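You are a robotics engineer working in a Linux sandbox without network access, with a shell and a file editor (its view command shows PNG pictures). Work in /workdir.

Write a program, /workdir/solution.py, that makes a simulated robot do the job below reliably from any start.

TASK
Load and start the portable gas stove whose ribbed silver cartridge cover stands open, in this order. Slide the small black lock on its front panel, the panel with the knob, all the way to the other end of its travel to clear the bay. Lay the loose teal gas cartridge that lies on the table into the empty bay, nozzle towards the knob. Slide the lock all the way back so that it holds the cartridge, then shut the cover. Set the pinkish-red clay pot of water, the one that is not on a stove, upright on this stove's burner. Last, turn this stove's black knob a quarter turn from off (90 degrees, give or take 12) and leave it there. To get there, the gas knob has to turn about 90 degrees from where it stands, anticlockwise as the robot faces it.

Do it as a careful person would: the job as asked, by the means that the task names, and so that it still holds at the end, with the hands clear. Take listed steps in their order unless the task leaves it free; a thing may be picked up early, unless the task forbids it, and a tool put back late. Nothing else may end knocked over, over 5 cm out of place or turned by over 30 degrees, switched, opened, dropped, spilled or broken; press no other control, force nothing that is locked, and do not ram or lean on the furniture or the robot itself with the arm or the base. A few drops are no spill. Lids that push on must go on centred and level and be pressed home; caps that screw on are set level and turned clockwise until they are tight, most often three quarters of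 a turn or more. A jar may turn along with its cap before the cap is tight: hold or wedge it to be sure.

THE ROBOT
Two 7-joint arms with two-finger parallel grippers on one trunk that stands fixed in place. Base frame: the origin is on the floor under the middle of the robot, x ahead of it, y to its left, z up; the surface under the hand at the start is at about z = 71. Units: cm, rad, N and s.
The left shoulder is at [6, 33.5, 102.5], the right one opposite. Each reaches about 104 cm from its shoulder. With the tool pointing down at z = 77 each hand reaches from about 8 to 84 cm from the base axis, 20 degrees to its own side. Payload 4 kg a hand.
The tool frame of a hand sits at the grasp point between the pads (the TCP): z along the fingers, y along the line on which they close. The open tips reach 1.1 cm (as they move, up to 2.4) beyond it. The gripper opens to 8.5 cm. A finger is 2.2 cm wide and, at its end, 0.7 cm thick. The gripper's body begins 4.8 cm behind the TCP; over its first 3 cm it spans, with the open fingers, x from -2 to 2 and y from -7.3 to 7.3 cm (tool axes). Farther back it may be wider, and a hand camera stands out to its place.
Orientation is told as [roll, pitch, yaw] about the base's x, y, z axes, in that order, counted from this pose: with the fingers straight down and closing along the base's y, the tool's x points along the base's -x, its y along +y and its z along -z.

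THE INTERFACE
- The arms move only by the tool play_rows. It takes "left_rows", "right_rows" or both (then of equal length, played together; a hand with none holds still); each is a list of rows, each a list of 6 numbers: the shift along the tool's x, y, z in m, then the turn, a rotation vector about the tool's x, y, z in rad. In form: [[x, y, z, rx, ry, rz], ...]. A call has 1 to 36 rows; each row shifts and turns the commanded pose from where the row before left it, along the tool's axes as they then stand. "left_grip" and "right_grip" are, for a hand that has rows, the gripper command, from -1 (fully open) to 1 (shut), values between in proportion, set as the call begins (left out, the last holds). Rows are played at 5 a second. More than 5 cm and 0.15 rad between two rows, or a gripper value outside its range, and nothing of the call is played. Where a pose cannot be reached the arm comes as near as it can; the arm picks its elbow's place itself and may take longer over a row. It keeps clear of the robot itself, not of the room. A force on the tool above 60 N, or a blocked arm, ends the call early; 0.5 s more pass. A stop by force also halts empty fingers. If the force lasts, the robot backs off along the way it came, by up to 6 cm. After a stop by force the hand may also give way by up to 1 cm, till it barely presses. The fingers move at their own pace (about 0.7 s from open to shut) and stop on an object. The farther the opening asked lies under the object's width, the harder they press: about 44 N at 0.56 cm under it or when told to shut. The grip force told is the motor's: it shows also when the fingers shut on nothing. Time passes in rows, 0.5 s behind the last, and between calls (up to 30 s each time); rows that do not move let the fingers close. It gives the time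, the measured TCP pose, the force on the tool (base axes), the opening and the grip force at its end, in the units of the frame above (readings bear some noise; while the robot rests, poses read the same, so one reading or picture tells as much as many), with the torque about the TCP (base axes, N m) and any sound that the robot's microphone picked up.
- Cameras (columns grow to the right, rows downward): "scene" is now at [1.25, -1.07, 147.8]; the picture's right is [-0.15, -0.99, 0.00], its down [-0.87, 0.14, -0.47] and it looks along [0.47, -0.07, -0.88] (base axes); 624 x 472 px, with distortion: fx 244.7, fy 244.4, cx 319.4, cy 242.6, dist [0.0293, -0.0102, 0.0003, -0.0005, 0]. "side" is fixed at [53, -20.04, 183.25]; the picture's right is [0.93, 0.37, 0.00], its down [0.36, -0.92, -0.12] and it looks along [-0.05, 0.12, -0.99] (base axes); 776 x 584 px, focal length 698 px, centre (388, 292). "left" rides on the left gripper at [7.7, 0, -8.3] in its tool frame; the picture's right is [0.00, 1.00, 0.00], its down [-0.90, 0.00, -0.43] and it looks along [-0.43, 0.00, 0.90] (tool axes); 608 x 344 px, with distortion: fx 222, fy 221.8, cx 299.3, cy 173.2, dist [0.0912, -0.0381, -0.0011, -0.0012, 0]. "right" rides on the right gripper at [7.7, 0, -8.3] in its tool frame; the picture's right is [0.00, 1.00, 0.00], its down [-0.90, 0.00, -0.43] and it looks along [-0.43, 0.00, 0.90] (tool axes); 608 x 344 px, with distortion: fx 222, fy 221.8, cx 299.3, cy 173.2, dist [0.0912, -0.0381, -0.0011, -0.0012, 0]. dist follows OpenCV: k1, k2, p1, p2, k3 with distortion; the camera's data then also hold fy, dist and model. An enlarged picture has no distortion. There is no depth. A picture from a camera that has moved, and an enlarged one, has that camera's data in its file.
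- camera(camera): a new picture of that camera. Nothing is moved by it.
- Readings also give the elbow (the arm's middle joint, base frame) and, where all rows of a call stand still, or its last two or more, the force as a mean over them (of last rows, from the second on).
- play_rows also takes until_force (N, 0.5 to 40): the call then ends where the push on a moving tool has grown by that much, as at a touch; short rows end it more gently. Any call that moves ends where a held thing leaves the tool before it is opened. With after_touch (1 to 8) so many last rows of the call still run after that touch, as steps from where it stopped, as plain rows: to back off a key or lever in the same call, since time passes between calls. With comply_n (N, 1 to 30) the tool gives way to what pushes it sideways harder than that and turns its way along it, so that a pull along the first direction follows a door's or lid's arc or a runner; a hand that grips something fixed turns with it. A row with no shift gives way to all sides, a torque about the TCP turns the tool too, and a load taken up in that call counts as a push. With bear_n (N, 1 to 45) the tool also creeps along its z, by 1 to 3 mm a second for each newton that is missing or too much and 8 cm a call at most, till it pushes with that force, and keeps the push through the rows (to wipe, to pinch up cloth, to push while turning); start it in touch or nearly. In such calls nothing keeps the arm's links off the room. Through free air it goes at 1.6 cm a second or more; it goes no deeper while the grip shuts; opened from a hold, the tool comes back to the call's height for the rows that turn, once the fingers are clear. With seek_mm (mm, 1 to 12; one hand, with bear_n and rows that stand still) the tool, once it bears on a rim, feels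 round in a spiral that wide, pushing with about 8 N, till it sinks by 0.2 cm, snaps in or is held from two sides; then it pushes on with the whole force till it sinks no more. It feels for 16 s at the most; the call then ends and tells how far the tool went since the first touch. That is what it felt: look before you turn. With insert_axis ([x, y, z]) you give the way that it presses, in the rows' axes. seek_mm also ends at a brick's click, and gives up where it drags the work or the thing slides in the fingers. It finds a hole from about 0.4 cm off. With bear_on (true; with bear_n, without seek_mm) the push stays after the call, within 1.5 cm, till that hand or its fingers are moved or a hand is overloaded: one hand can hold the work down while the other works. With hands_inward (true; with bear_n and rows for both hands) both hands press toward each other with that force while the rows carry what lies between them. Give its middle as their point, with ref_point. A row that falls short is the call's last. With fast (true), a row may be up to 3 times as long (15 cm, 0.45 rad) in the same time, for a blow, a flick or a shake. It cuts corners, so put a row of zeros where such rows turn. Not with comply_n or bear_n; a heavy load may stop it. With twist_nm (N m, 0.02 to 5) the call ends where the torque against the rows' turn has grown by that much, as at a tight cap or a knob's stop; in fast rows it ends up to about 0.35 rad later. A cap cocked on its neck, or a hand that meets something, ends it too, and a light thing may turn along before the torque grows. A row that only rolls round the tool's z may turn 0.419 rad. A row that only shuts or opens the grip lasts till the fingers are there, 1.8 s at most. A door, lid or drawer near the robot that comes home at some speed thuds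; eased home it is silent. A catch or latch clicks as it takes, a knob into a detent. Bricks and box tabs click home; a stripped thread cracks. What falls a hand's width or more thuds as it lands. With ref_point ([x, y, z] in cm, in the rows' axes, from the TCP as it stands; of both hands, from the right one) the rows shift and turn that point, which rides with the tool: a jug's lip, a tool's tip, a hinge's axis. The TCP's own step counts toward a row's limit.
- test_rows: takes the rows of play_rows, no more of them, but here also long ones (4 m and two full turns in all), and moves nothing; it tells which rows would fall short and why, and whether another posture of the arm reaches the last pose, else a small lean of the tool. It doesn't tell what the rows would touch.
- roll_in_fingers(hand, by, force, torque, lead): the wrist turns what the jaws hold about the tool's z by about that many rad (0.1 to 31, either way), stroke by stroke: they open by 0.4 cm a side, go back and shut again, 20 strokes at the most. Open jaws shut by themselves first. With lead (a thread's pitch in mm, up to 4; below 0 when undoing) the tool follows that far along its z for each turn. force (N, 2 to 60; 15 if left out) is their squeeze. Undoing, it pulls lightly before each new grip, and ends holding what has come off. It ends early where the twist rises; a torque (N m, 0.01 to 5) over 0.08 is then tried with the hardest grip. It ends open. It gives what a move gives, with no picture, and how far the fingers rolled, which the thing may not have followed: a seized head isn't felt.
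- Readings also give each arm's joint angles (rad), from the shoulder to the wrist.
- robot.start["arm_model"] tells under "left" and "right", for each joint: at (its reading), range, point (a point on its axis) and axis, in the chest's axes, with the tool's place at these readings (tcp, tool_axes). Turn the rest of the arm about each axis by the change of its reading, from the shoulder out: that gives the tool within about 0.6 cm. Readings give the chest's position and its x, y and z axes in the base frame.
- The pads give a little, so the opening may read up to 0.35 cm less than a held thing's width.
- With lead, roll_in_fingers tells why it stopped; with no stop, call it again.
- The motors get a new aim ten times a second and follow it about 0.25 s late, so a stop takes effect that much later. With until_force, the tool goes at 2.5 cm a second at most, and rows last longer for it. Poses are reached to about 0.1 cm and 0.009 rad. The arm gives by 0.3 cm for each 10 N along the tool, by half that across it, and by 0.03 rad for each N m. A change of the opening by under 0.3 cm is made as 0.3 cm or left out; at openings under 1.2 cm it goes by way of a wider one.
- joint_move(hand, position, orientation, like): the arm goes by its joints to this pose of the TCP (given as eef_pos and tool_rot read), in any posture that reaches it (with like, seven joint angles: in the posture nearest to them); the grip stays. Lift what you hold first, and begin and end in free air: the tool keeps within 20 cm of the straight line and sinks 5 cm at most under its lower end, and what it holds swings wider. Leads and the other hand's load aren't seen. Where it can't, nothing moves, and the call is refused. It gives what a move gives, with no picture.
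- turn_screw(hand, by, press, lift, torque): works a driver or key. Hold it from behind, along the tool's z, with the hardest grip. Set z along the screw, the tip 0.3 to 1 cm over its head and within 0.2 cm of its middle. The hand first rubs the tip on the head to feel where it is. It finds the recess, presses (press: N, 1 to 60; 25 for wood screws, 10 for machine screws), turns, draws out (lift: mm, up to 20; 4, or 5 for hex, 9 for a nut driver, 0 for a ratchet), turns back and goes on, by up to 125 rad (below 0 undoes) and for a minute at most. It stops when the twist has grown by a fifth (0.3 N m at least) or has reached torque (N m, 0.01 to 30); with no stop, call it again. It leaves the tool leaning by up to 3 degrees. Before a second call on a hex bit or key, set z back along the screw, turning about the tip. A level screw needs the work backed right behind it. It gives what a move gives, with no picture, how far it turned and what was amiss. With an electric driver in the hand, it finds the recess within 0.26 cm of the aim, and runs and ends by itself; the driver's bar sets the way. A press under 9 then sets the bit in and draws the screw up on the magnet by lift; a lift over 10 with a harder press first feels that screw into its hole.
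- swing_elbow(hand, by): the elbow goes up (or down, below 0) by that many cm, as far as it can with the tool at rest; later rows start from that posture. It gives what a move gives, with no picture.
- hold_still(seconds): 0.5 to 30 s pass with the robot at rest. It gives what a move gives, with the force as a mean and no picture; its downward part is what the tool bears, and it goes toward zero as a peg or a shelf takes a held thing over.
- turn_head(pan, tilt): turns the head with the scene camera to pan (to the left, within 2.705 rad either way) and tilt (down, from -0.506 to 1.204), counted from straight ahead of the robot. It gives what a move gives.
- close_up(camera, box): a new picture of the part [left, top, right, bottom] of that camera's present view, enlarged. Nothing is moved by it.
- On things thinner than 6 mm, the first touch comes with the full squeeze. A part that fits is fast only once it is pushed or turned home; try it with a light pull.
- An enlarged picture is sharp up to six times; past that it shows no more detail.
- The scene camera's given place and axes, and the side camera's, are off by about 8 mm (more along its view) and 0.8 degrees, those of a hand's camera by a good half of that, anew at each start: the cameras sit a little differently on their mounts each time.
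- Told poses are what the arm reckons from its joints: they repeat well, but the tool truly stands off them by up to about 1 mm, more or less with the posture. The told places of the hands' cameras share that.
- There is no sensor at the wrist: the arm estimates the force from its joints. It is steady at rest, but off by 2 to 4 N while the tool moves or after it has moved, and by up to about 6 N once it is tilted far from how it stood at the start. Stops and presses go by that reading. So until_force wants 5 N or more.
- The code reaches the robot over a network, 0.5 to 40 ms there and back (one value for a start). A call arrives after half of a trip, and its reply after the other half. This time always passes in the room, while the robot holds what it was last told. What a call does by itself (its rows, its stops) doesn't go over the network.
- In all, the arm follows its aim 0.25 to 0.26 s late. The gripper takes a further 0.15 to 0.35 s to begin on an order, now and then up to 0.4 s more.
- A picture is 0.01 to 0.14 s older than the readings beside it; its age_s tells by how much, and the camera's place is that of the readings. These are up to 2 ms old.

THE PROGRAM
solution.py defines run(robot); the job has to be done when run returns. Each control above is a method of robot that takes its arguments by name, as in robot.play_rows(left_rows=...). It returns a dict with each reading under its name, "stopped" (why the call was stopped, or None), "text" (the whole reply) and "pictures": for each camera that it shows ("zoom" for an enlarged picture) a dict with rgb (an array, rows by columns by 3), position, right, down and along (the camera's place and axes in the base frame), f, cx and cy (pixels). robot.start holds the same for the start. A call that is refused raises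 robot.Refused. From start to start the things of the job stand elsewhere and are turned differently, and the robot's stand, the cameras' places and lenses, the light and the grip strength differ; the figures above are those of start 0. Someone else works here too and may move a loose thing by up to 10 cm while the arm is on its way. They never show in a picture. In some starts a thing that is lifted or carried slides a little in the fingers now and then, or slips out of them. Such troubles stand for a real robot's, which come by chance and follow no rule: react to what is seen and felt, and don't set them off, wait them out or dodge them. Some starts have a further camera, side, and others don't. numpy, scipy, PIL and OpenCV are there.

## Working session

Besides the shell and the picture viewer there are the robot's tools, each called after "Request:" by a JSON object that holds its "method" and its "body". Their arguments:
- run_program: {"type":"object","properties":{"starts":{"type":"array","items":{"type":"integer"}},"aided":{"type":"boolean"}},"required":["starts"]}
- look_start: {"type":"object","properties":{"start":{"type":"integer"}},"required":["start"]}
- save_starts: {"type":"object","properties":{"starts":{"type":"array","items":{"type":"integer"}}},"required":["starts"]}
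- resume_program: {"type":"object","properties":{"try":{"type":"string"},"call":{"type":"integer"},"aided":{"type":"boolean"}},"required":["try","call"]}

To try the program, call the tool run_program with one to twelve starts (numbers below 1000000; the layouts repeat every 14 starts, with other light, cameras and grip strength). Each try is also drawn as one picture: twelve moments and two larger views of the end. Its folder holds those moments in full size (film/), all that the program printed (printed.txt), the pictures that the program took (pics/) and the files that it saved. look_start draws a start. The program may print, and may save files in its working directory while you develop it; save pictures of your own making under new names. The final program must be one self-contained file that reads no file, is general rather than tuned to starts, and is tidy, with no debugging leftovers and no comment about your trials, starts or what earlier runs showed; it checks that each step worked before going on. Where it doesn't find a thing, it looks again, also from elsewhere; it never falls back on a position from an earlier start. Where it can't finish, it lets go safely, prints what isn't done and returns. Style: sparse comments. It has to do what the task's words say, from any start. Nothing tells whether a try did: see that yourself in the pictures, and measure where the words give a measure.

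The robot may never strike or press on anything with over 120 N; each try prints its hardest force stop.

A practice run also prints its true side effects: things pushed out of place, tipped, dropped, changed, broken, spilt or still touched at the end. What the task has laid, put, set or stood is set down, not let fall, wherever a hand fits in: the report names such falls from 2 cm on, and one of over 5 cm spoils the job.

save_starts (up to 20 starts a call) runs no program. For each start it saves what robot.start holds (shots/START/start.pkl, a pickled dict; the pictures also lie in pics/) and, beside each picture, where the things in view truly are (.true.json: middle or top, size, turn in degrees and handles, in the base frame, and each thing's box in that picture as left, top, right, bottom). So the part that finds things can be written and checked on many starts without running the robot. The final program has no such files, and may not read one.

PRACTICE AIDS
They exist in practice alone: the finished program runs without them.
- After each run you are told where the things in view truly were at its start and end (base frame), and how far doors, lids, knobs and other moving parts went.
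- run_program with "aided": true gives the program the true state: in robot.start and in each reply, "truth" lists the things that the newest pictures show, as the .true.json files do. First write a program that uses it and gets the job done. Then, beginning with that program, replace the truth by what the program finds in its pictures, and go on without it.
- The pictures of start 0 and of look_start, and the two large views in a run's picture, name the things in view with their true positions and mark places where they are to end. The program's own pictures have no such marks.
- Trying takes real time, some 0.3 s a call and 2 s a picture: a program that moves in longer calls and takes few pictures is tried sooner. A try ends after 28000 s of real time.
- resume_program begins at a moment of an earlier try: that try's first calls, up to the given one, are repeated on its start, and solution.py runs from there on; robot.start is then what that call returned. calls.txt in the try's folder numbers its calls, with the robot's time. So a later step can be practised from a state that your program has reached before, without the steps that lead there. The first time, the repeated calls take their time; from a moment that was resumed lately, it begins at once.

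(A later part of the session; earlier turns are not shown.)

```bash
cd /workdir; wc -l src/*.py; cat build.sh; cat src/a_see.py
```

```text
  439 src/a_see.py
  844 src/b_act.py
   57 src/z_dev.py
 1340 total
cd /workdir
if [ "$1" = final ]; then cat src/a_see.py src/b_act.py > solution.py; else cat src/a_see.py src/b_act.py src/z_dev.py > solution.py; fi
python -c "import solution" && wc -l solution.py
"""Load and light a portable gas stove with the right arm.

Lengths are in cm, angles in degrees, poses are 4x4 matrices.
Stove frame: origin on the table under the bay's centre line, level with the burner;
x from the front panel to the back, y from the bay to the burner, z up.
Cartridge frame: origin at its middle, x toward the nozzle.
Pot frame: origin under its foot, x through its ears.
"""
from collections import namedtuple
from contextlib import contextmanager, suppress
from itertools import chain, product

import cv2
import numpy as np
from numpy.linalg import inv, norm
from scipy.ndimage import gaussian_filter1d, map_coordinates
from scipy.optimize import least_squares
from scipy.spatial.transform import Rotation

TABLE_ABOUT = 71.0
GUARD_X, GUARD_Y, GUARD_TOP = (-13.0, 13.0), (4.86, 29.67), 13.28
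SIGN_X, SIGN_Y, SIGN_Z = -12.78, (11.66, 25.1), (2.85, 4.48)
RING, RING_RADIUS = (-13.12, 0.02, 5.13), 2.34
BURNER = (0.0, 17.2, 9.9)
BAY_MIDDLE = (1.06, 0.0, 5.15)
LOCK_HOLDING, LOCK_CLEAR = 5.45, 9.65
HINGE = (1.0, -4.17, 4.2)
COVER_TOP, COVER_OPEN = 8.9, 100
KNOB_HEIGHT, KNOB_FACE, KNOB_LENGTH = 5.13, -15.98, 4.6
CARTRIDGE_RADIUS, CARTRIDGE_HALF = 3.2, 10.15
LABEL_RADIUS, LABEL_ENDS = 3.3, (-6.91, 4.35)
POT_RADIUS, POT_RIM, EAR_REACH, EAR_HALF_ANGLE = 10.1, 7.0, 1.06, 26.5
POT_BELLY = [(7.5, 0.6), (8.3, 1.7), (9.05, 3.0), (9.6, 4.3)]
POT_LIP = [(10.14, 6.4), (10.08, 7.0)]
WIDE_OPEN = 8.52


# ---------------------------------------------------------------- poses

def at(x=0.0, y=0.0, z=0.0):
    pose = np.eye(4)
    pose[:3, 3] = x, y, z
    return pose


def turn(axes, degrees):
    pose = np.eye(4)
    pose[:3, :3] = Rotation.from_euler(axes, degrees, degrees=True).as_matrix()
    return pose


def nudge(change):
    pose = at(*change[:3])
    pose[:3, :3] = cv2.Rodrigues(np.radians(change[3:]))[0]
    return pose


def moved(pose, points):
    return np.asarray(points, float) @ pose[:3, :3].T + pose[:3, 3]


def distance(a, b):
    return norm(a[:3, 3] - b[:3, 3])


def angle_between(a, b):
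    return np.degrees(Rotation.from_matrix(a[:3, :3].T @ b[:3, :3]).magnitude())


def heading(direction):
    return np.degrees(np.arctan2(direction[1], direction[0]))


def grid(xs, ys, zs):
    return np.stack(np.meshgrid(xs, ys, zs, indexing="ij"), -1).astype(float)


def fingertip(opening):
    """How far the tips reach beyond the TCP; the fingers swing on 5.7 cm links."""
    return np.sqrt(5.715 ** 2 - (opening / 2 - 0.5) ** 2) - 3.2


DOWN = turn("y", 180)
PAD_SIDE = at(1.1) @ turn("xz", [90, 90])


# ---------------------------------------------------------------- pictures

def colour_map(rgb, name):
    """About 1 where the picture has the named colour and 0 where it has not."""
    r, g, b = np.moveaxis(rgb.astype(np.float32), -1, 0)
    total = r + g + b + 40
    usual = np.median(total)
    if name == "dark":
        return 1.5 - total / (0.5 * usual)
    if name == "grey":
        return (b - 0.5 * r) / (0.12 * usual)
    if name == "orange":
        return (r - b) / (0.2 * usual)
    if name == "blue":
        return ((b - r) / total - 0.08) / 0.15
    if name == "flame":
        return (b - r) / (0.25 * usual)
    if name in ("teal", "teal on white"):
        teal = cv2.morphologyEx((np.minimum(g, b) - r) / total / 0.15, cv2.MORPH_CLOSE, np.ones((5, 5)))
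        return teal if name == "teal" else np.maximum(teal, 0)
    return (np.minimum(r - g, 0.5 * (r - g) + 2 * (b - g)) / total - 0.02) / 0.1


class View:
    def __init__(self, picture, tool=None):
        self.rgb, self.tool = picture["rgb"], tool
        self.pose = at(*picture["position"])
        axes = np.column_stack([picture[key] for key in ("right", "down", "along")])
        self.pose[:3, :3] = Rotation.from_matrix(axes).as_matrix()
        self.focal = np.array([picture["f"], picture.get("fy", picture["f"])])
        self.centre = np.array([picture["cx"], picture["cy"]]) - 0.5
        self.lens = picture.get("dist", np.zeros(5))
        self.clear = np.zeros(self.rgb.shape[:2], np.uint8)
        self.clear[3:-3, 3:-3] = 1
        self.maps = {}

    def project(self, pose, points):
        local = moved(inv(self.pose) @ pose, points)
        x, y = np.moveaxis(local[..., :2] / np.maximum(local[..., 2:], 0.1), -1, 0).clip(-9, 9)
        k1, k2, p1, p2, k3 = self.lens
        r2 = np.minimum(x * x + y * y, 2.8)
        gain = 1 + r2 * (k1 + r2 * (k2 + r2 * k3))
        bent = [x * gain + 2 * p1 * x * y + p2 * (r2 + 2 * x * x),
                y * gain + 2 * p2 * x * y + p1 * (r2 + 2 * y * y)]
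        return np.stack(bent, -1) * self.focal + self.centre

    def correct(self, mount):
        self.pose = self.tool @ mount @ inv(self.tool) @ self.pose

    def hide_fingers(self, opening):
        half, tip = opening / 2, fingertip(opening)
        pad = [(half, tip), (half + 1.4, tip - 0.6), (half + 1.5, tip - 4.5), (half, tip - 4.5)]
        links = [(half - 0.2, tip - 4), (half + 3, tip - 4.2), (7.3, -6), (0, -6)]
        for side in (-1, 1):
            for outline, depth in ((pad, 1.3), (links, 2.0)):
                corners = [(x, side * y, z) for y, z in outline for x in (-depth, depth)]
                hull = cv2.convexHull(np.int32(self.project(self.tool, corners)))
                cv2.fillConvexPoly(self.clear, hull, 0)
        self.clear = cv2.erode(self.clear, np.ones((5, 5), np.uint8))

    def read(self, colour, pixels):
        """The colour's strength at these pixels; NaN where they are out of sight."""
        if colour not in self.maps:
            self.maps[colour] = colour_map(self.rgb, colour)
        where = [pixels[..., 1], pixels[..., 0]]
        seen = map_coordinates(self.clear, where, order=0) > 0
        return np.where(seen, map_coordinates(self.maps[colour], where, order=1), np.nan)

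    def sample(self, colour, pose, points):
        return self.read(colour, self.project(pose, points))


# ---------------------------------------------------------------- outlines

# The colour lies inside the edge, or along it where the edge is a thin stripe.
Edge = namedtuple("Edge", "points outward colour stripe", defaults=[False])


def polygon(corners, colour, spacing):
    corners = np.array(corners, float)
    edges = []
    for a, b in zip(corners, np.roll(corners, -1, 0)):
        count = max(2, round(norm(b - a) / spacing))
        points = np.linspace(a, b, count + 2)[1:-1]
        outward = (a + b) / 2 - corners.mean(0)
        edges.append(Edge(points, np.tile(outward / norm(outward), (count, 1)), colour))
    return edges


def around_x(angles):
    return np.column_stack([0 * angles, np.cos(angles), np.sin(angles)])


def around_z(degrees):
    return np.roll(around_x(np.radians(degrees)), -1, 1)


def pad_outline(opening):
    """The grey side faces of both pads, in the frame PAD_SIDE."""
    inner, outer = opening / 2 + 0.19, opening / 2 + 0.72
    base, tip = fingertip(opening) - 3.76, fingertip(opening) - 0.3
    corners = np.array([(inner, base, 0), (outer, base, 0), (outer, tip, 0), (inner, tip, 0)])
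    return [edge for side in (-1, 1) for edge in polygon(corners * [side, 1, 1], "grey", 0.2)]


def guard_outline(eye):
    """The wind guard's rim, where the eye sees the black inside of its walls."""
    (front, rear), (right, left) = GUARD_X, GUARD_Y
    corners = [(front, right), (rear, right), (rear, left), (front, left)]
    edges = polygon([(x, y, GUARD_TOP) for x, y in corners], "dark", 0.6)
    return [edge for edge in edges if (edge.points[0] - eye) @ edge.outward[0] > 2]


def stove_outline(eye):
    """From above, the wind guard's rim; from the front, the blue sign and the knob's ring."""
    if eye[0] > -24:
        return guard_outline(eye)
    (right, left), (low, high) = SIGN_Y, SIGN_Z
    sign = [(SIGN_X, right, low), (SIGN_X, left, low), (SIGN_X, left, high), (SIGN_X, right, high)]
    radial = around_x(np.arctan2(eye[2] - KNOB_HEIGHT, eye[1]) + np.linspace(-1.5, 1.5, 50))
    ring = Edge(RING_RADIUS * radial + RING, radial, "orange", True)
    return polygon(sign, "blue", 0.3)[1:] + [ring]


def facing_side(eye, shares):
    """Directions round the cartridge: 0 faces the eye, -1 and 1 are its flanks."""
    half = np.arccos(min(0.9, LABEL_RADIUS / norm(eye[1:])))
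    return around_x(np.arctan2(eye[2], eye[1]) + half * np.asarray(shares))


def label_ends(eye):
    arc = LABEL_RADIUS * facing_side(eye, np.linspace(-0.8, 0.8, 20))
    return [Edge(arc + (end, 0, 0), np.tile([np.sign(end), 0, 0], (20, 1)), "teal on white")
            for end in LABEL_ENDS]


def label_outline(eye):
    along = np.linspace(*LABEL_ENDS, 32)[1:-1, None] * [1, 0, 0]
    return label_ends(eye) + [Edge(along + LABEL_RADIUS * radial, np.tile(radial, (30, 1)), "teal")
                              for radial in facing_side(eye, (-1, 1))]


def pot_outline(eye):
    """In each direction round the pot's middle, the point of it that stands out farthest."""
    angles = np.arange(0.0, 360.0)
    off_ear = ((angles + 90) % 180 - 90) / EAR_HALF_ANGLE
    ears = EAR_REACH * np.maximum(1 - off_ear ** 2, 0)[:, None] ** 0.7
    rings = [around_z(angles) * radius + (0, 0, z) for radius, z in POT_BELLY]
    rings += [around_z(angles) * (radius + ears) + (0, 0, z) for radius, z in POT_LIP]
    points, middle = np.vstack(rings), np.array([0, 0, 4.0])
    rays = (points - eye) / norm(points - eye, axis=1, keepdims=True)
    side = np.cross(middle - eye, (0, 0, 1))
    up = np.cross(side, middle - eye) / norm(middle - eye)
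    sectors = np.degrees(np.arctan2(rays @ up, rays @ side)) // 3
    order = np.lexsort((rays @ (middle - eye), sectors))
    points = points[order[np.unique(sectors[order], return_index=True)[1]]]
    return [Edge(points, (points - middle) / POT_RADIUS, "red")]


def cover_outline(eye):
    """The red patches on the shut cover."""
    patches = [((-6.7, -4.1), (-1.4, 3.5)), ((3.5, 6.5), (-1.4, -0.2)), ((7.1, 10.6), (1.4, 3.5))]
    return [edge for (x0, x1), (y0, y1) in patches for edge in polygon(
        [(x, y, COVER_TOP) for x, y in ((x0, y0), (x1, y0), (x1, y1), (x0, y1))], "orange", 0.3)]


def mark_outline(eye):
    points = np.linspace((KNOB_FACE, 0, 0.8), (KNOB_FACE, 0, 1.8), 12)
    return [Edge(points, np.tile([0, 1, 0], (12, 1)), "orange", True)]


# ---------------------------------------------------------------- matching

def search(view, edges, frames, span, step, gap):
    """Slides a flat outline over each frame's xy plane; gives the best contrast and its pose."""
    points = np.vstack([edge.points for edge in edges])
    outward = np.vstack([edge.outward for edge in edges])
    middle = points.mean(0)
    size = int(np.abs(points - middle).max() / step + gap / step) + 2
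    kernel = np.zeros((2 * size + 1, 2 * size + 1), np.float32)
    for sign in (1, -1):
        cells = np.rint((points - middle - sign * gap * outward)[:, :2] / step).astype(int) + size
        np.add.at(kernel, tuple(cells.T), sign / len(points))
    ticks = step * np.arange(-int(span / step) - size, int(span / step) + size + 1)
    plane = grid(ticks, ticks, [0])[:, :, 0]
    best = (0.0, frames[0])
    for frame in frames:
        flat = np.nan_to_num(view.sample(edges[0].colour, frame, plane + middle)).clip(0, 1)
        score = cv2.filter2D(cv2.blur(flat, (3, 3)), -1, kernel)[size:-size, size:-size]
        i, j = np.unravel_index(score.argmax(), score.shape)
        if score[i, j] > best[0]:
            best = (score[i, j], frame @ at(ticks[i + size], ticks[j + size]))
    return best


def snap(view, pose, edge, reach):
    """Looks across an edge for its place in the picture: pixels, normals, found, in sight."""
    pixels = view.project(pose, edge.points)
    along = np.gradient(pixels, axis=0)
    along /= norm(along, axis=1, keepdims=True) + 1e-9
    across = along[:, ::-1] * [1, -1]
    outward = view.project(pose, edge.points + 0.1 * edge.outward) - pixels
    across *= np.sign((across * outward).sum(1, keepdims=True))
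    margin = 24 if edge.stripe else 12
    offsets = np.arange(-4 * reach - margin, 4 * reach + margin + 1) / 4
    scan = pixels[:, None] + offsets[:, None] * across[:, None]
    profile = np.mean([view.read(edge.colour, scan + k * along[:, None]) for k in (-1, 0, 1)], 0)
    if edge.stripe:
        strength = -130 * gaussian_filter1d(profile, 8, order=2, truncate=3, mode="nearest")
    else:
        strength = -12 * gaussian_filter1d(profile, 4, order=1, truncate=3, mode="nearest")
    strength, offsets = strength[:, margin:-margin], offsets[margin:-margin]
    in_sight = np.isfinite(strength[:, len(offsets) // 2])
    strength = np.nan_to_num(strength) * (1 - 0.4 * (offsets / reach) ** 2)
    peak = strength.argmax(1)
    found = in_sight & (strength.max(1) > 0.12) & (np.abs(offsets[peak]) < reach)
    return pixels + offsets[peak, None] * across, across, found, in_sight


def fit(sightings, place, spread, reaches=(8, 5, 3, 3)):
    """Adjusts the numbers that place(numbers, view) turns into a pose till the outlines match.

    sightings are (view, outline) pairs; spread tells how far from zero each number may lie.
    Gives the numbers and the share of the outline in sight that matches in the worst view.
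    """
    def misses(scaled):
        return [((view.project(place(scaled * spread, view), points) - pixels) * across).sum(1)
                for view, points, pixels, across in matches]

    def costs(scaled):
        return np.r_[reach / 4 * np.arctan(np.concatenate(misses(scaled)) * 4 / reach), scaled]

    scaled = np.zeros(len(spread))
    for reach in reaches:
        matches, in_sight = [], []
        for view, outline in sightings:
            pose = place(scaled * spread, view)
            snaps = [(edge.points, *snap(view, pose, edge, reach))
                     for edge in outline((inv(pose) @ view.pose)[:3, 3])]
            points, pixels, across, found, seen = map(np.concatenate, zip(*snaps))
            matches.append((view, points[found], pixels[found], across[found]))
            in_sight.append(max(seen.sum(), 20))
        scaled = least_squares(costs, scaled).x
    matching = [np.sum(np.abs(miss) < 1.5) for miss in misses(scaled)]
    return scaled * spread, min(np.divide(matching, in_sight))


def fit_pose(sightings, guess, spread, **options):
    change, support = fit(sightings, lambda change, view: guess @ nudge(change), spread, **options)
    return guess @ nudge(change), support


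def mount_by_pads(views, openings):
    """The hand camera's correction, in the tool frame, that lays the pads on their pictures."""
    tool = views[0].tool
    planes = [tool @ PAD_SIDE @ at(z=depth) for depth in np.arange(-1.8, 1.9, 0.1)]
    _, guess = search(views[0], pad_outline(openings[0]), planes, 2.2, 0.05, 0.13)
    sightings = [(view, lambda eye, opening=opening: pad_outline(opening))
                 for view, opening in zip(views, openings)]
    pads, support = fit_pose(sightings, guess, [1, 1, 1, 0.1, 0.1, 0.1], reaches=(4, 3, 2))
    return PAD_SIDE @ inv(pads) @ tool, support


def fit_stove_and_mount(views, guess):
    """The pads leave the camera's turn about them open; views of the level stove settle it."""
    def twist(change):
        return at(1.1) @ nudge([0, 0, 0, *change[4:]]) @ at(-1.1)

    def stove(change):
        return guess @ at(*change[:3]) @ turn("z", change[3])

    change, support = fit([(view, stove_outline) for view in views],
                          lambda change, view: view.tool @ inv(view.tool @ twist(change)) @ stove(change),
                          [1, 1, 1, 2, 0.2, 0.2, 0.2])
    return stove(change), twist(change), support


def spot_stove(view, near, span, yaws, eye=BURNER):
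    frames = [near @ at(y=BURNER[1]) @ turn("z", yaw) @ at(y=-BURNER[1]) for yaw in yaws]
    contrast, pose = search(view, guard_outline(eye), frames, span, 0.5, 0.9)
    return pose if contrast > 0.4 else None


def spot_cartridge(view, near, span):
    flat = [(LABEL_ENDS[0], -3.2, 0), (LABEL_ENDS[1], -3.2, 0),
            (LABEL_ENDS[1], 3.2, 0), (LABEL_ENDS[0], 3.2, 0)]
    frames = [at(*near) @ turn("z", yaw) for yaw in range(0, 180, 6)]
    contrast, pose = search(view, polygon(flat, "teal", 0.4), frames, span, 0.4, 0.9)
    return pose if contrast > 0.35 else None


def nozzle_forward(view, pose):
    """The label fits either way round; at the nozzle's end its white border is narrower."""
    def nozzle_there(way):
        arc = CARTRIDGE_RADIUS * facing_side((inv(way) @ view.pose)[:3, 3], np.linspace(-0.7, 0.7, 21))
        border, beyond = (view.sample("dark", way, [arc + (LABEL_ENDS[1] + x, 0, 0) for x in xs])
                          for xs in ((0.5, 0.7, 0.9), (1.6, 1.8, 2.0)))
        wood = view.sample("orange", way, grid(np.linspace(8.3, 9.4, 6), [-0.4, 0, 0.4], [0]))
        return np.percentile(np.nan_to_num(abs(border - beyond)), 60) - np.nan_to_num(wood, nan=0.5).mean()

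    return max(pose, pose @ at(sum(LABEL_ENDS)) @ turn("z", 180), key=nozzle_there)


def spot_pot(view, near, span):
    radial = around_z(np.arange(0, 360, 3))
    rim = Edge(POT_RADIUS * radial + (0, 0, POT_RIM), radial, "red")
    contrast, pose = search(view, [rim], [at(*near)], span, 0.4, 1.2)
    return pose if contrast > 0.55 else None


def cover_frame(angle):
    return at(*HINGE) @ turn("x", angle) @ inv(at(*HINGE))


def knob_frame(angle):
    return at(z=KNOB_HEIGHT) @ turn("x", -angle)


def lock_place(view, stove):
    """Where along the panel the lock's black tab stands out against the table, or None."""
    places = np.arange(LOCK_HOLDING - 0.6, LOCK_CLEAR + 0.6, 0.05)
    across = np.arange(-1.2, 1.21, 0.1)
    weights = np.where(np.abs(across) < 0.75, 1 / 15, -1 / 10)
    strip = grid([-14.7, -14.45, -14.2], across, [6.0])[:, :, 0]
    contrast = np.nan_to_num([view.sample("dark", stove @ at(y=y), strip).mean(0) @ weights
                              for y in places])
    return places[contrast.argmax()] if contrast.max() > 0.15 else None


def cover_angle(view, stove):
    """How far a nearly shut cover stands open, or None."""
    (angle,), support = fit([(view, cover_outline)], lambda x, view: stove @ cover_frame(x[0]), [5])
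    return angle if support > 0.5 else None


def knob_angle(view, stove):
    """The turn of the knob's orange mark from off, or None."""
    def contrast(angle):
        strip = grid([KNOB_FACE], [-0.4, 0, 0.4], np.linspace(0.8, 1.8, 8))[0]
        left, middle, right = view.sample("orange", stove @ knob_frame(angle), strip)
        return np.nan_to_num(middle - np.maximum(left, right)).mean()

    guess = max(range(-8, 110, 2), key=contrast)
    change, support = fit([(view, mark_outline)],
                          lambda x, view: stove @ knob_frame(guess + x[0]) @ at(y=x[1]),
                          [10, 0.2], reaches=(4, 3))
    return guess + change[0] if contrast(guess) > 0.15 and support > 0.45 else None


def flame_seen(view, stove):
    radial = around_z(np.arange(0, 360, 2))
    ring = [radial * radius + (0, BURNER[1], z) for radius in (3.5, 4, 4.5, 5) for z in (7.5, 8.2, 8.9)]
    return np.sum(view.sample("flame", stove, ring) > 0.5)
```

```bash
cd /workdir; sed -n 1,430p src/b_act.py
```

```text
# ---------------------------------------------------------------- the arm

SHOULDERS = {"right": np.array([6.0, -33.5, 102.5]), "left": np.array([6.0, 33.5, 102.5])}
ASIDE = {"right": at(50, -36, 103) @ DOWN, "left": at(35, 45, 112) @ turn("z", 120) @ DOWN}
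ELBOW_UP = [0.0, 0.8, -0.8, 1.3, 0.6, 1.2, 2.2]


class Unfinished(Exception):
    pass


class Blocked(Unfinished):
    pass


def back(pose, length):
    return pose @ at(z=-length)


def raised(pose, height):
    return at(z=max(0.0, height - pose[2, 3])) @ pose


def by_tips(pose, opening):
    """The TCP's pose that puts the fingertips at this one."""
    return back(pose, fingertip(opening))


def wrist_turn(pose, side="right"):
    """The hand's turn about the vertical, counted so that the wrist's stop lies at both ends."""
    lowest = -300 if side == "right" else -60
    return (heading(pose[:, 1]) - 90 - lowest) % 360 + lowest


def stretch(pose, side="right"):
    """How far the wrist is from the shoulder."""
    return norm(back(pose, 31)[:3, 3] - SHOULDERS[side])


def outreach(points, side="right"):
    return norm(points[..., :2] - SHOULDERS[side][:2], axis=-1)


def row(start, end):
    step = inv(start) @ end
    return np.r_[step[:3, 3] / 100, Rotation.from_matrix(step[:3, :3]).as_rotvec()].round(8).tolist()


def halfway(start, end, swing):
    """The middle between two poses, for a turn by swing degrees about the vertical."""
    along = (start + end)[:3, 2]
    sideways = np.cross((turn("z", swing / 2) @ start)[:3, 1], along)
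    axes = np.column_stack([sideways, np.cross(along, sideways), along])
    middle = (start + end) / 2
    middle[:3, :3] = axes / norm(axes, axis=0)
    return middle


def eased(start, end, speed):
    """Poses from start to end, one a row, setting off and arriving gently."""
    change = np.array(row(start, end))
    change = np.r_[100 * change[:3], np.degrees(change[3:])]
    rows = max(norm(change[:3]) * 5 / speed, norm(change[3:]) / min(7.5, 1.5 + 0.4 * speed))
    count = int(np.clip(np.ceil(rows * np.pi / 2), 1, 34))
    return [start @ nudge(change * (1 - np.cos(np.pi * k / count)) / 2) for k in range(1, count + 1)]


class Arm:
    def __init__(self, robot, side):
        self.robot, self.side, self.reading = robot, side, robot.start
        self.held_width = 0.0
        self.commanded = self.pose
        self.team = [self]

    @property
    def pose(self):
        angles = np.degrees(self.reading[f"{self.side}_tool_rot"])
        return at(*self.reading[f"{self.side}_eef_pos"]) @ turn("xyz", angles) @ DOWN

    @property
    def opening(self):
        return self.reading[f"{self.side}_gripper_width"]

    @property
    def holding(self):
        return self.opening > max(0.25, self.held_width - 0.6)

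    def view(self):
        return View(self.robot.camera(camera=self.side)["pictures"][self.side], self.pose)

    def rows(self, path):
        """Rows that take this hand along the path, and the team with it as one rigid body."""
        links = {f"{arm.side}_rows": inv(path[0]) @ arm.commanded for arm in self.team}
        return {name: [row(start @ link, end @ link) for start, end in zip(path, path[1:])]
                for name, link in links.items()}

    def play(self, path, opening=None, **options):
        if opening is not None:
            command = float(np.clip(1 - 2 * opening / WIDE_OPEN, -1, 1))
            options.update({f"{arm.side}_grip": command for arm in self.team})
        reading = self.robot.play_rows(**self.rows(path), **options)
        for arm in self.team:
            arm.reading, arm.commanded = reading, path[-1] @ inv(path[0]) @ arm.commanded
            if reading["stopped"] or distance(arm.commanded, arm.pose) > 1:
                arm.commanded = arm.pose

    def grip(self, opening):
        self.play([self.pose] * 2, opening)
        self.held_width = self.opening

    def corners(self, poses):
        """The way from here through the poses; long turns go round the wrist's stop."""
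        corners = [self.pose]
        for pose in poses:
            swing = wrist_turn(pose, self.side) - wrist_turn(corners[-1], self.side)
            if abs(swing) > 140:
                corners.append(halfway(corners[-1], pose, swing))
            corners.append(pose)
        return corners

    def move(self, *poses, speed=22.0, **options):
        """Goes through the poses at up to speed cm/s; tells whether it got to the last."""
        path, corners = [self.pose], self.corners(poses)
        for start, end in zip(corners, corners[1:]):
            path += eased(start, end, speed)
        path.append(path[-1])
        for first in range(0, len(path) - 1, 36):
            self.play(path[first:first + 37], **options)
            if self.reading["stopped"]:
                return False
        return distance(self.pose, poses[-1]) < 2 and angle_between(self.pose, poses[-1]) < 5

    def reach(self, *poses, **options):
        if not self.move(*poses, **options):
            raise Blocked(self.reading["stopped"] or "a pose is out of the arm's reach")

    def lower(self, pose, **options):
        """Feels its way to a pose, past one early stop; tells whether it came near."""
        for _ in range(2):
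            self.move(pose, **options)
            if distance(self.pose, pose) < 1.3:
                return True
        return False

    def can_reach(self, *poses):
        return "every row is in reach" in self.robot.test_rows(**self.rows(self.corners(poses)))["text"]

    def swing(self, pose, **options):
        """Goes to a pose in free air; by the joints if the straight way fails or the wrist is flipped."""
        if self.reading[f"{self.side}_joint angles"][5] < 0 or not self.can_reach(pose):
            self.move(at(*(ASIDE[self.side] - self.pose)[:3, 3]) @ self.pose)
            angles = Rotation.from_matrix(pose[:3, :3] @ DOWN[:3, :3]).as_euler("xyz")
            try:
                self.reading = self.robot.joint_move(hand=self.side, position=pose[:3, 3].tolist(),
                                                     orientation=angles.tolist(), like=ELBOW_UP)
            except self.robot.Refused as reason:
                raise Blocked(reason) from None
            self.commanded = self.pose
        self.reach(pose, **options)


# ---------------------------------------------------------------- the job

LONGEST_STRETCH, LIFTING_STRETCH, GRIPPING_RANGE = 70.5, 66.0, 90.0
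CLEAR_HEIGHT = 23.0
KNOB_GRIPPABLE = 62
LOCK_OPENING, POT_OPENING, KNOB_OPENING = 2.7, 3.8, 5.8
GUARD_VIEW = at(-10, 15, 27) @ turn("x", 10) @ DOWN
OVERVIEW = at(-10, 3, 25) @ turn("x", 6) @ DOWN
HIGH_FRONT_VIEW = at(-20, 8, 24) @ turn("y", -12) @ DOWN
FRONT_VIEW = at(-20.5, 4, 14) @ turn("y", -22) @ DOWN
CARTRIDGE_GRIP = at(-2.2, 0, 0.9) @ turn("x", 180)


def aimed(target, away, slant, yaw=0.0):
    """The tool's pose that shows the target from away cm off and slant degrees off the vertical."""
    camera = at(7.7, 0, -8.3) @ turn("y", -25.5)
    return at(*target) @ turn("z", yaw) @ turn("y", -slant) @ DOWN @ at(z=-away) @ inv(camera)


def viewpoint(target, away):
    """The steepest view of the target that the arm reaches."""
    yaw = min(heading(target - SHOULDERS["right"]), 10)
    poses = [aimed(target, away, slant, yaw) for slant in range(15, 61, 5)]
    return next((pose for pose in poses if stretch(pose) < 68), poses[-1])


def hand_points(opening):
    """Points that fill the jaws, the gripper's body and its camera, in the tool frame."""
    half, tip = opening / 2, fingertip(opening)
    points = [grid(np.arange(2, 10), np.arange(-4.5, 4.6, 0.5), [-7, -9, -11]).reshape(-1, 3)]
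    for rise in np.arange(0, 12, 0.5):
        depth = 1.1 if rise < 4 else 2
        outer = min(half + 0.7 + 0.2 * rise + 0.7 * max(0, rise - 3.5), 7.3)
        ys = np.linspace(-outer, outer, int(4 * outer) + 3)
        points.append(grid(np.linspace(-depth, depth, 7), ys, [tip - rise]).reshape(-1, 3))
    return np.vstack(points)


def crowding(points, stove, cover_turn, pot):
    """A measure of how much these points press on the table, the stove and the pot."""
    (front, rear), (right, left) = GUARD_X, GUARD_Y
    body = [((-999, -999, -99), (999, 999, 0)), ((front, HINGE[1], 0), (rear, left, 5)),
            ((-6.5, 10.7, 0), (6.5, 23.7, BURNER[2])),
            ((-16, HINGE[1], 0), (-9.5, right, 8.5)), ((11.7, HINGE[1], 0), (rear, right, 8.5))]
    body += [((x - 0.3, right, 0), (x + 0.3, left, GUARD_TOP)) for x in GUARD_X]
    body += [((front, y - 0.3, 0), (rear, y + 0.3, GUARD_TOP)) for y in GUARD_Y]
    cover = [((-10, *HINGE[1:]), (12, -3.6, COVER_TOP)), ((-10, HINGE[1], 8.4), (12, 4.5, COVER_TOP))]
    gaps = []
    for frame, boxes in ((stove, body), (stove @ cover_frame(cover_turn), cover)):
        local = moved(inv(frame), points)
        gaps += [np.maximum(low - local, local - high).max(1) for low, high in boxes]
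    if pot is not None:
        x, y, z = moved(inv(pot), points).T
        gaps.append(np.maximum(np.hypot(x, y) - 7.4 - 0.5 * z, z - POT_RIM))
    return np.sqrt(np.sum(np.maximum(0.6 - np.min(gaps, axis=0), 0))) / 3


def wall_grip(pot, bearing, pitch, lean=18.5):
    wall = at(*pot[:3, 3]) @ turn("z", bearing) @ at(8.8, 0, POT_RIM - 2.1)
    return wall @ turn("yxz", [-pitch, lean, 90]) @ DOWN


def off_ears(pot, bearings):
    """Those of the bearings that leave the fingers clear of the pot's ears, each with a cost."""
    for bearing in bearings:
        room = abs((bearing - heading(pot[:, 0]) + 90) % 180 - 90) - EAR_HALF_ANGLE
        if room > 14:
            yield bearing, max(0, 34 - room) / 10


def cheapest(choices, count=10):
    return [choice[1:] for choice in sorted(choices, key=lambda choice: choice[0])[:count]]


class Job:
    def __init__(self, robot):
        self.robot = robot
        self.arm, self.left = Arm(robot, "right"), Arm(robot, "left")
        self.mount = np.eye(4)
        self.table = TABLE_ABOUT
        self.stove = self.rim = self.overview = self.pot_nearby = None
        self.taken_from = None
        self.tried = []

    # ---- letting go

    def let_go(self):
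        (_, opening), self.taken_from = self.taken_from, None
        self.arm.grip(opening)
        team, self.arm.team = self.arm.team, [self.arm]
        for arm in team:
            arm.move(back(arm.pose, 9), speed=10)
        if distance(self.left.pose, ASIDE["left"]) > 3:
            self.left.move(raised(self.left.pose, self.table + CLEAR_HEIGHT), ASIDE["left"])

    def put_back(self):
        """Sets what the hand holds down where it was taken."""
        grip, height = self.taken_from[0], self.table + CLEAR_HEIGHT
        if any(arm.holding for arm in self.arm.team):
            if norm((self.arm.pose - grip)[:2, 3]) > 4:
                self.arm.move(raised(self.arm.pose, height), raised(grip, height), speed=12)
            self.arm.lower(at(z=-0.3) @ grip, speed=4, until_force=10)
        self.let_go()

    @contextmanager
    def attempt(self):
        """Ends an attempt in which the arm is blocked, and puts back whatever is still held."""
        try:
            yield
        except Blocked as trouble:
            print(f"Interrupted: {trouble}")
        if self.taken_from is not None:
            self.put_back()

    # ---- looking

    def look(self):
        view = self.arm.view()
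        view.correct(self.mount)
        view.hide_fingers(self.arm.opening)
        return view

    def travel(self, pose, **options):
        """Takes the empty hand to a pose, over the top of the stove."""
        height = self.table + CLEAR_HEIGHT
        if self.arm.pose[2, 3] < height - 2:
            self.arm.move(raised(self.arm.pose, height))
        self.arm.swing(raised(pose, height), **options)
        if pose[2, 3] < height:
            self.arm.reach(pose)

    def look_from(self, pose):
        self.travel(pose, opening=WIDE_OPEN)
        return self.look()

    def survey(self):
        """Views of the table: by the head, then with the hand out of its way, then by the hand."""
        def scene():
            return View(self.robot.camera(camera="scene")["pictures"]["scene"])

        yield scene()
        self.travel(ASIDE["right"])
        for pan in (-0.5, 0.5, 0.0):
            self.robot.turn_head(pan=pan, tilt=0.95)
            yield scene()
        for y in (-30, 0, 20):
            yield self.look_from(aimed((62, y, self.table), 48, 35))

    def calibrate(self):
        for y in (0, 12, 24):
            self.arm.swing(at(y=y) @ ASIDE["right"], opening=WIDE_OPEN)
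            views, openings = [], []
            for opening in (WIDE_OPEN, 2.2):
                self.arm.grip(opening)
                views.append(self.arm.view())
                openings.append(self.arm.opening)
            self.mount, support = mount_by_pads(views, openings)
            if support > 0.7:
                return
        raise Unfinished("the hand camera does not show the fingers")

    def find_stove(self):
        for view in self.survey():
            guess = spot_stove(view, at(60, -15, self.table), 50, range(-45, 46, 3))
            with suppress(Blocked):
                if guess is not None and self.measure_stove(guess):
                    return
        raise Unfinished("the stove was not found")

    def measure_stove(self, rough):
        views = [self.look_from(rough @ pose) for pose in (GUARD_VIEW, HIGH_FRONT_VIEW)]
        eye = (inv(rough) @ views[0].pose)[:3, 3]
        for height in sorted(range(-8, 9), key=abs):
            guess = spot_stove(views[0], rough @ at(z=height), 12, range(-12, 13, 2), eye)
            if guess is None:
                continue
            guess, support = fit_pose([(view, stove_outline) for view in views], guess, [1, 1, 1, 0, 0, 2])
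            if support > 0.5:
                break
        else:
            return False
        views.append(self.look_from(guess @ FRONT_VIEW))
        stove, twist, support = fit_stove_and_mount(views, guess)
        if support < 0.5:
            return False
        self.stove, self.table, self.mount = stove, stove[2, 3], twist @ self.mount
        self.rim = stove
        self.rim, _ = self.view_from_above()
        return True

    def view_from_above(self):
        self.overview = self.look_from(self.stove @ OVERVIEW)
        return fit_pose([(self.overview, stove_outline)], self.rim, [1, 1, 0, 0, 0, 2], reaches=(14, 8, 4, 3))

    def view_from_front(self):
        view = self.look_from(self.stove @ FRONT_VIEW)
        stove, support = fit_pose([(view, stove_outline)], self.stove, [0.5, 0.5, 0.03, 0, 0, 1],
                                  reaches=(14, 8, 4, 3))
        if support > 0.6:
            self.stove = stove
        return view

    def inspect(self):
        """Looks at the stove from above, and measures it anew if its loose wind guard has moved."""
        rim, support = self.view_from_above()
        if support < 0.4 or distance(rim, self.rim) > 1.2:
            if not self.measure_stove(self.stove):
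                self.find_stove()
        elif distance(rim, self.rim) > 0.3 or angle_between(rim, self.rim) > 1:
            self.view_from_front()
            self.rim, _ = self.view_from_above()

    def prepare(self):
        self.left.move(ASIDE["left"])
        self.robot.turn_head(pan=0.0, tilt=0.95)
        self.calibrate()
        self.find_stove()

    # ---- the lock

    def push_lock(self, start, end):
        """Moves the tab with the fingers astride it."""
        def astride(y):
            return by_tips(self.stove @ at(-14.4, y, 5.2) @ turn("y", -38) @ DOWN, LOCK_OPENING)

        self.travel(back(astride(start), 4.5), opening=LOCK_OPENING)
        if self.arm.move(astride(start), speed=5, until_force=8):
            self.arm.move(astride(end), speed=5, until_force=14)
            self.arm.move(self.arm.pose @ at(y=0.6 * np.sign(start - end)), speed=5)
        self.arm.move(back(self.arm.pose, 4.5), speed=12)

    def slide_lock(self, goal):
        way = np.sign(goal - (LOCK_HOLDING + LOCK_CLEAR) / 2)
        for attempt in range(5):
            place = lock_place(self.overview, self.stove)
            if place is not None and way * (goal - place) < 0.3:
                return
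            if place is not None:
                with self.attempt():
                    self.push_lock(place, goal + way * (0.95 + 0.15 * attempt))
            self.inspect()
        raise Unfinished("the lock did not reach the end of its travel")

    # ---- the cartridge

    def see_cartridge(self, views, guess):
        """The cartridge's pose where the views show it lying near the guess, and their support."""
        sightings = [(view, label_outline) for view in views]
        pose, support = fit_pose(sightings, guess, [1, 1, 1.5, 0, 10, 4], reaches=(12, 8, 5, 3, 3))
        yaw = turn("z", heading(pose[:, 0]))
        if pose[2, 3] > self.table + CARTRIDGE_RADIUS + 1.5:
            return at(*pose[:3, 3]) @ yaw @ turn("y", -np.degrees(np.arcsin(pose[2, 0]))), support
        flat = at(*pose[:2, 3], self.table + CARTRIDGE_RADIUS) @ yaw
        return fit_pose(sightings, flat, [1, 1, 0.1, 0, 0, 4], reaches=(6, 3, 3))

    def view_cartridge(self, near, eye):
        """Looks for the cartridge on the line from the eye to this place on the table."""
        away, heights = 34, [CARTRIDGE_RADIUS]
        higher = near + (eye - near) * 6 / (eye - near)[2]
        if min(self.clearance(near), self.clearance(higher)) < 5:
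            near, away, heights = higher, 41, np.arange(CARTRIDGE_RADIUS, 17, 2)
        foot = np.r_[near[:2], self.table]
        views = [self.look_from(viewpoint(foot + (4, 0, 0), away))]
        self.pot_nearby = self.see_pot(views[0], foot, 24)
        guesses = [spot_cartridge(views[0], foot + (0, 0, z), 18) for z in heights]
        fits = [self.see_cartridge(views, guess @ at(along))
                for guess in guesses if guess is not None for along in (0, -1.5, 1.5)]
```

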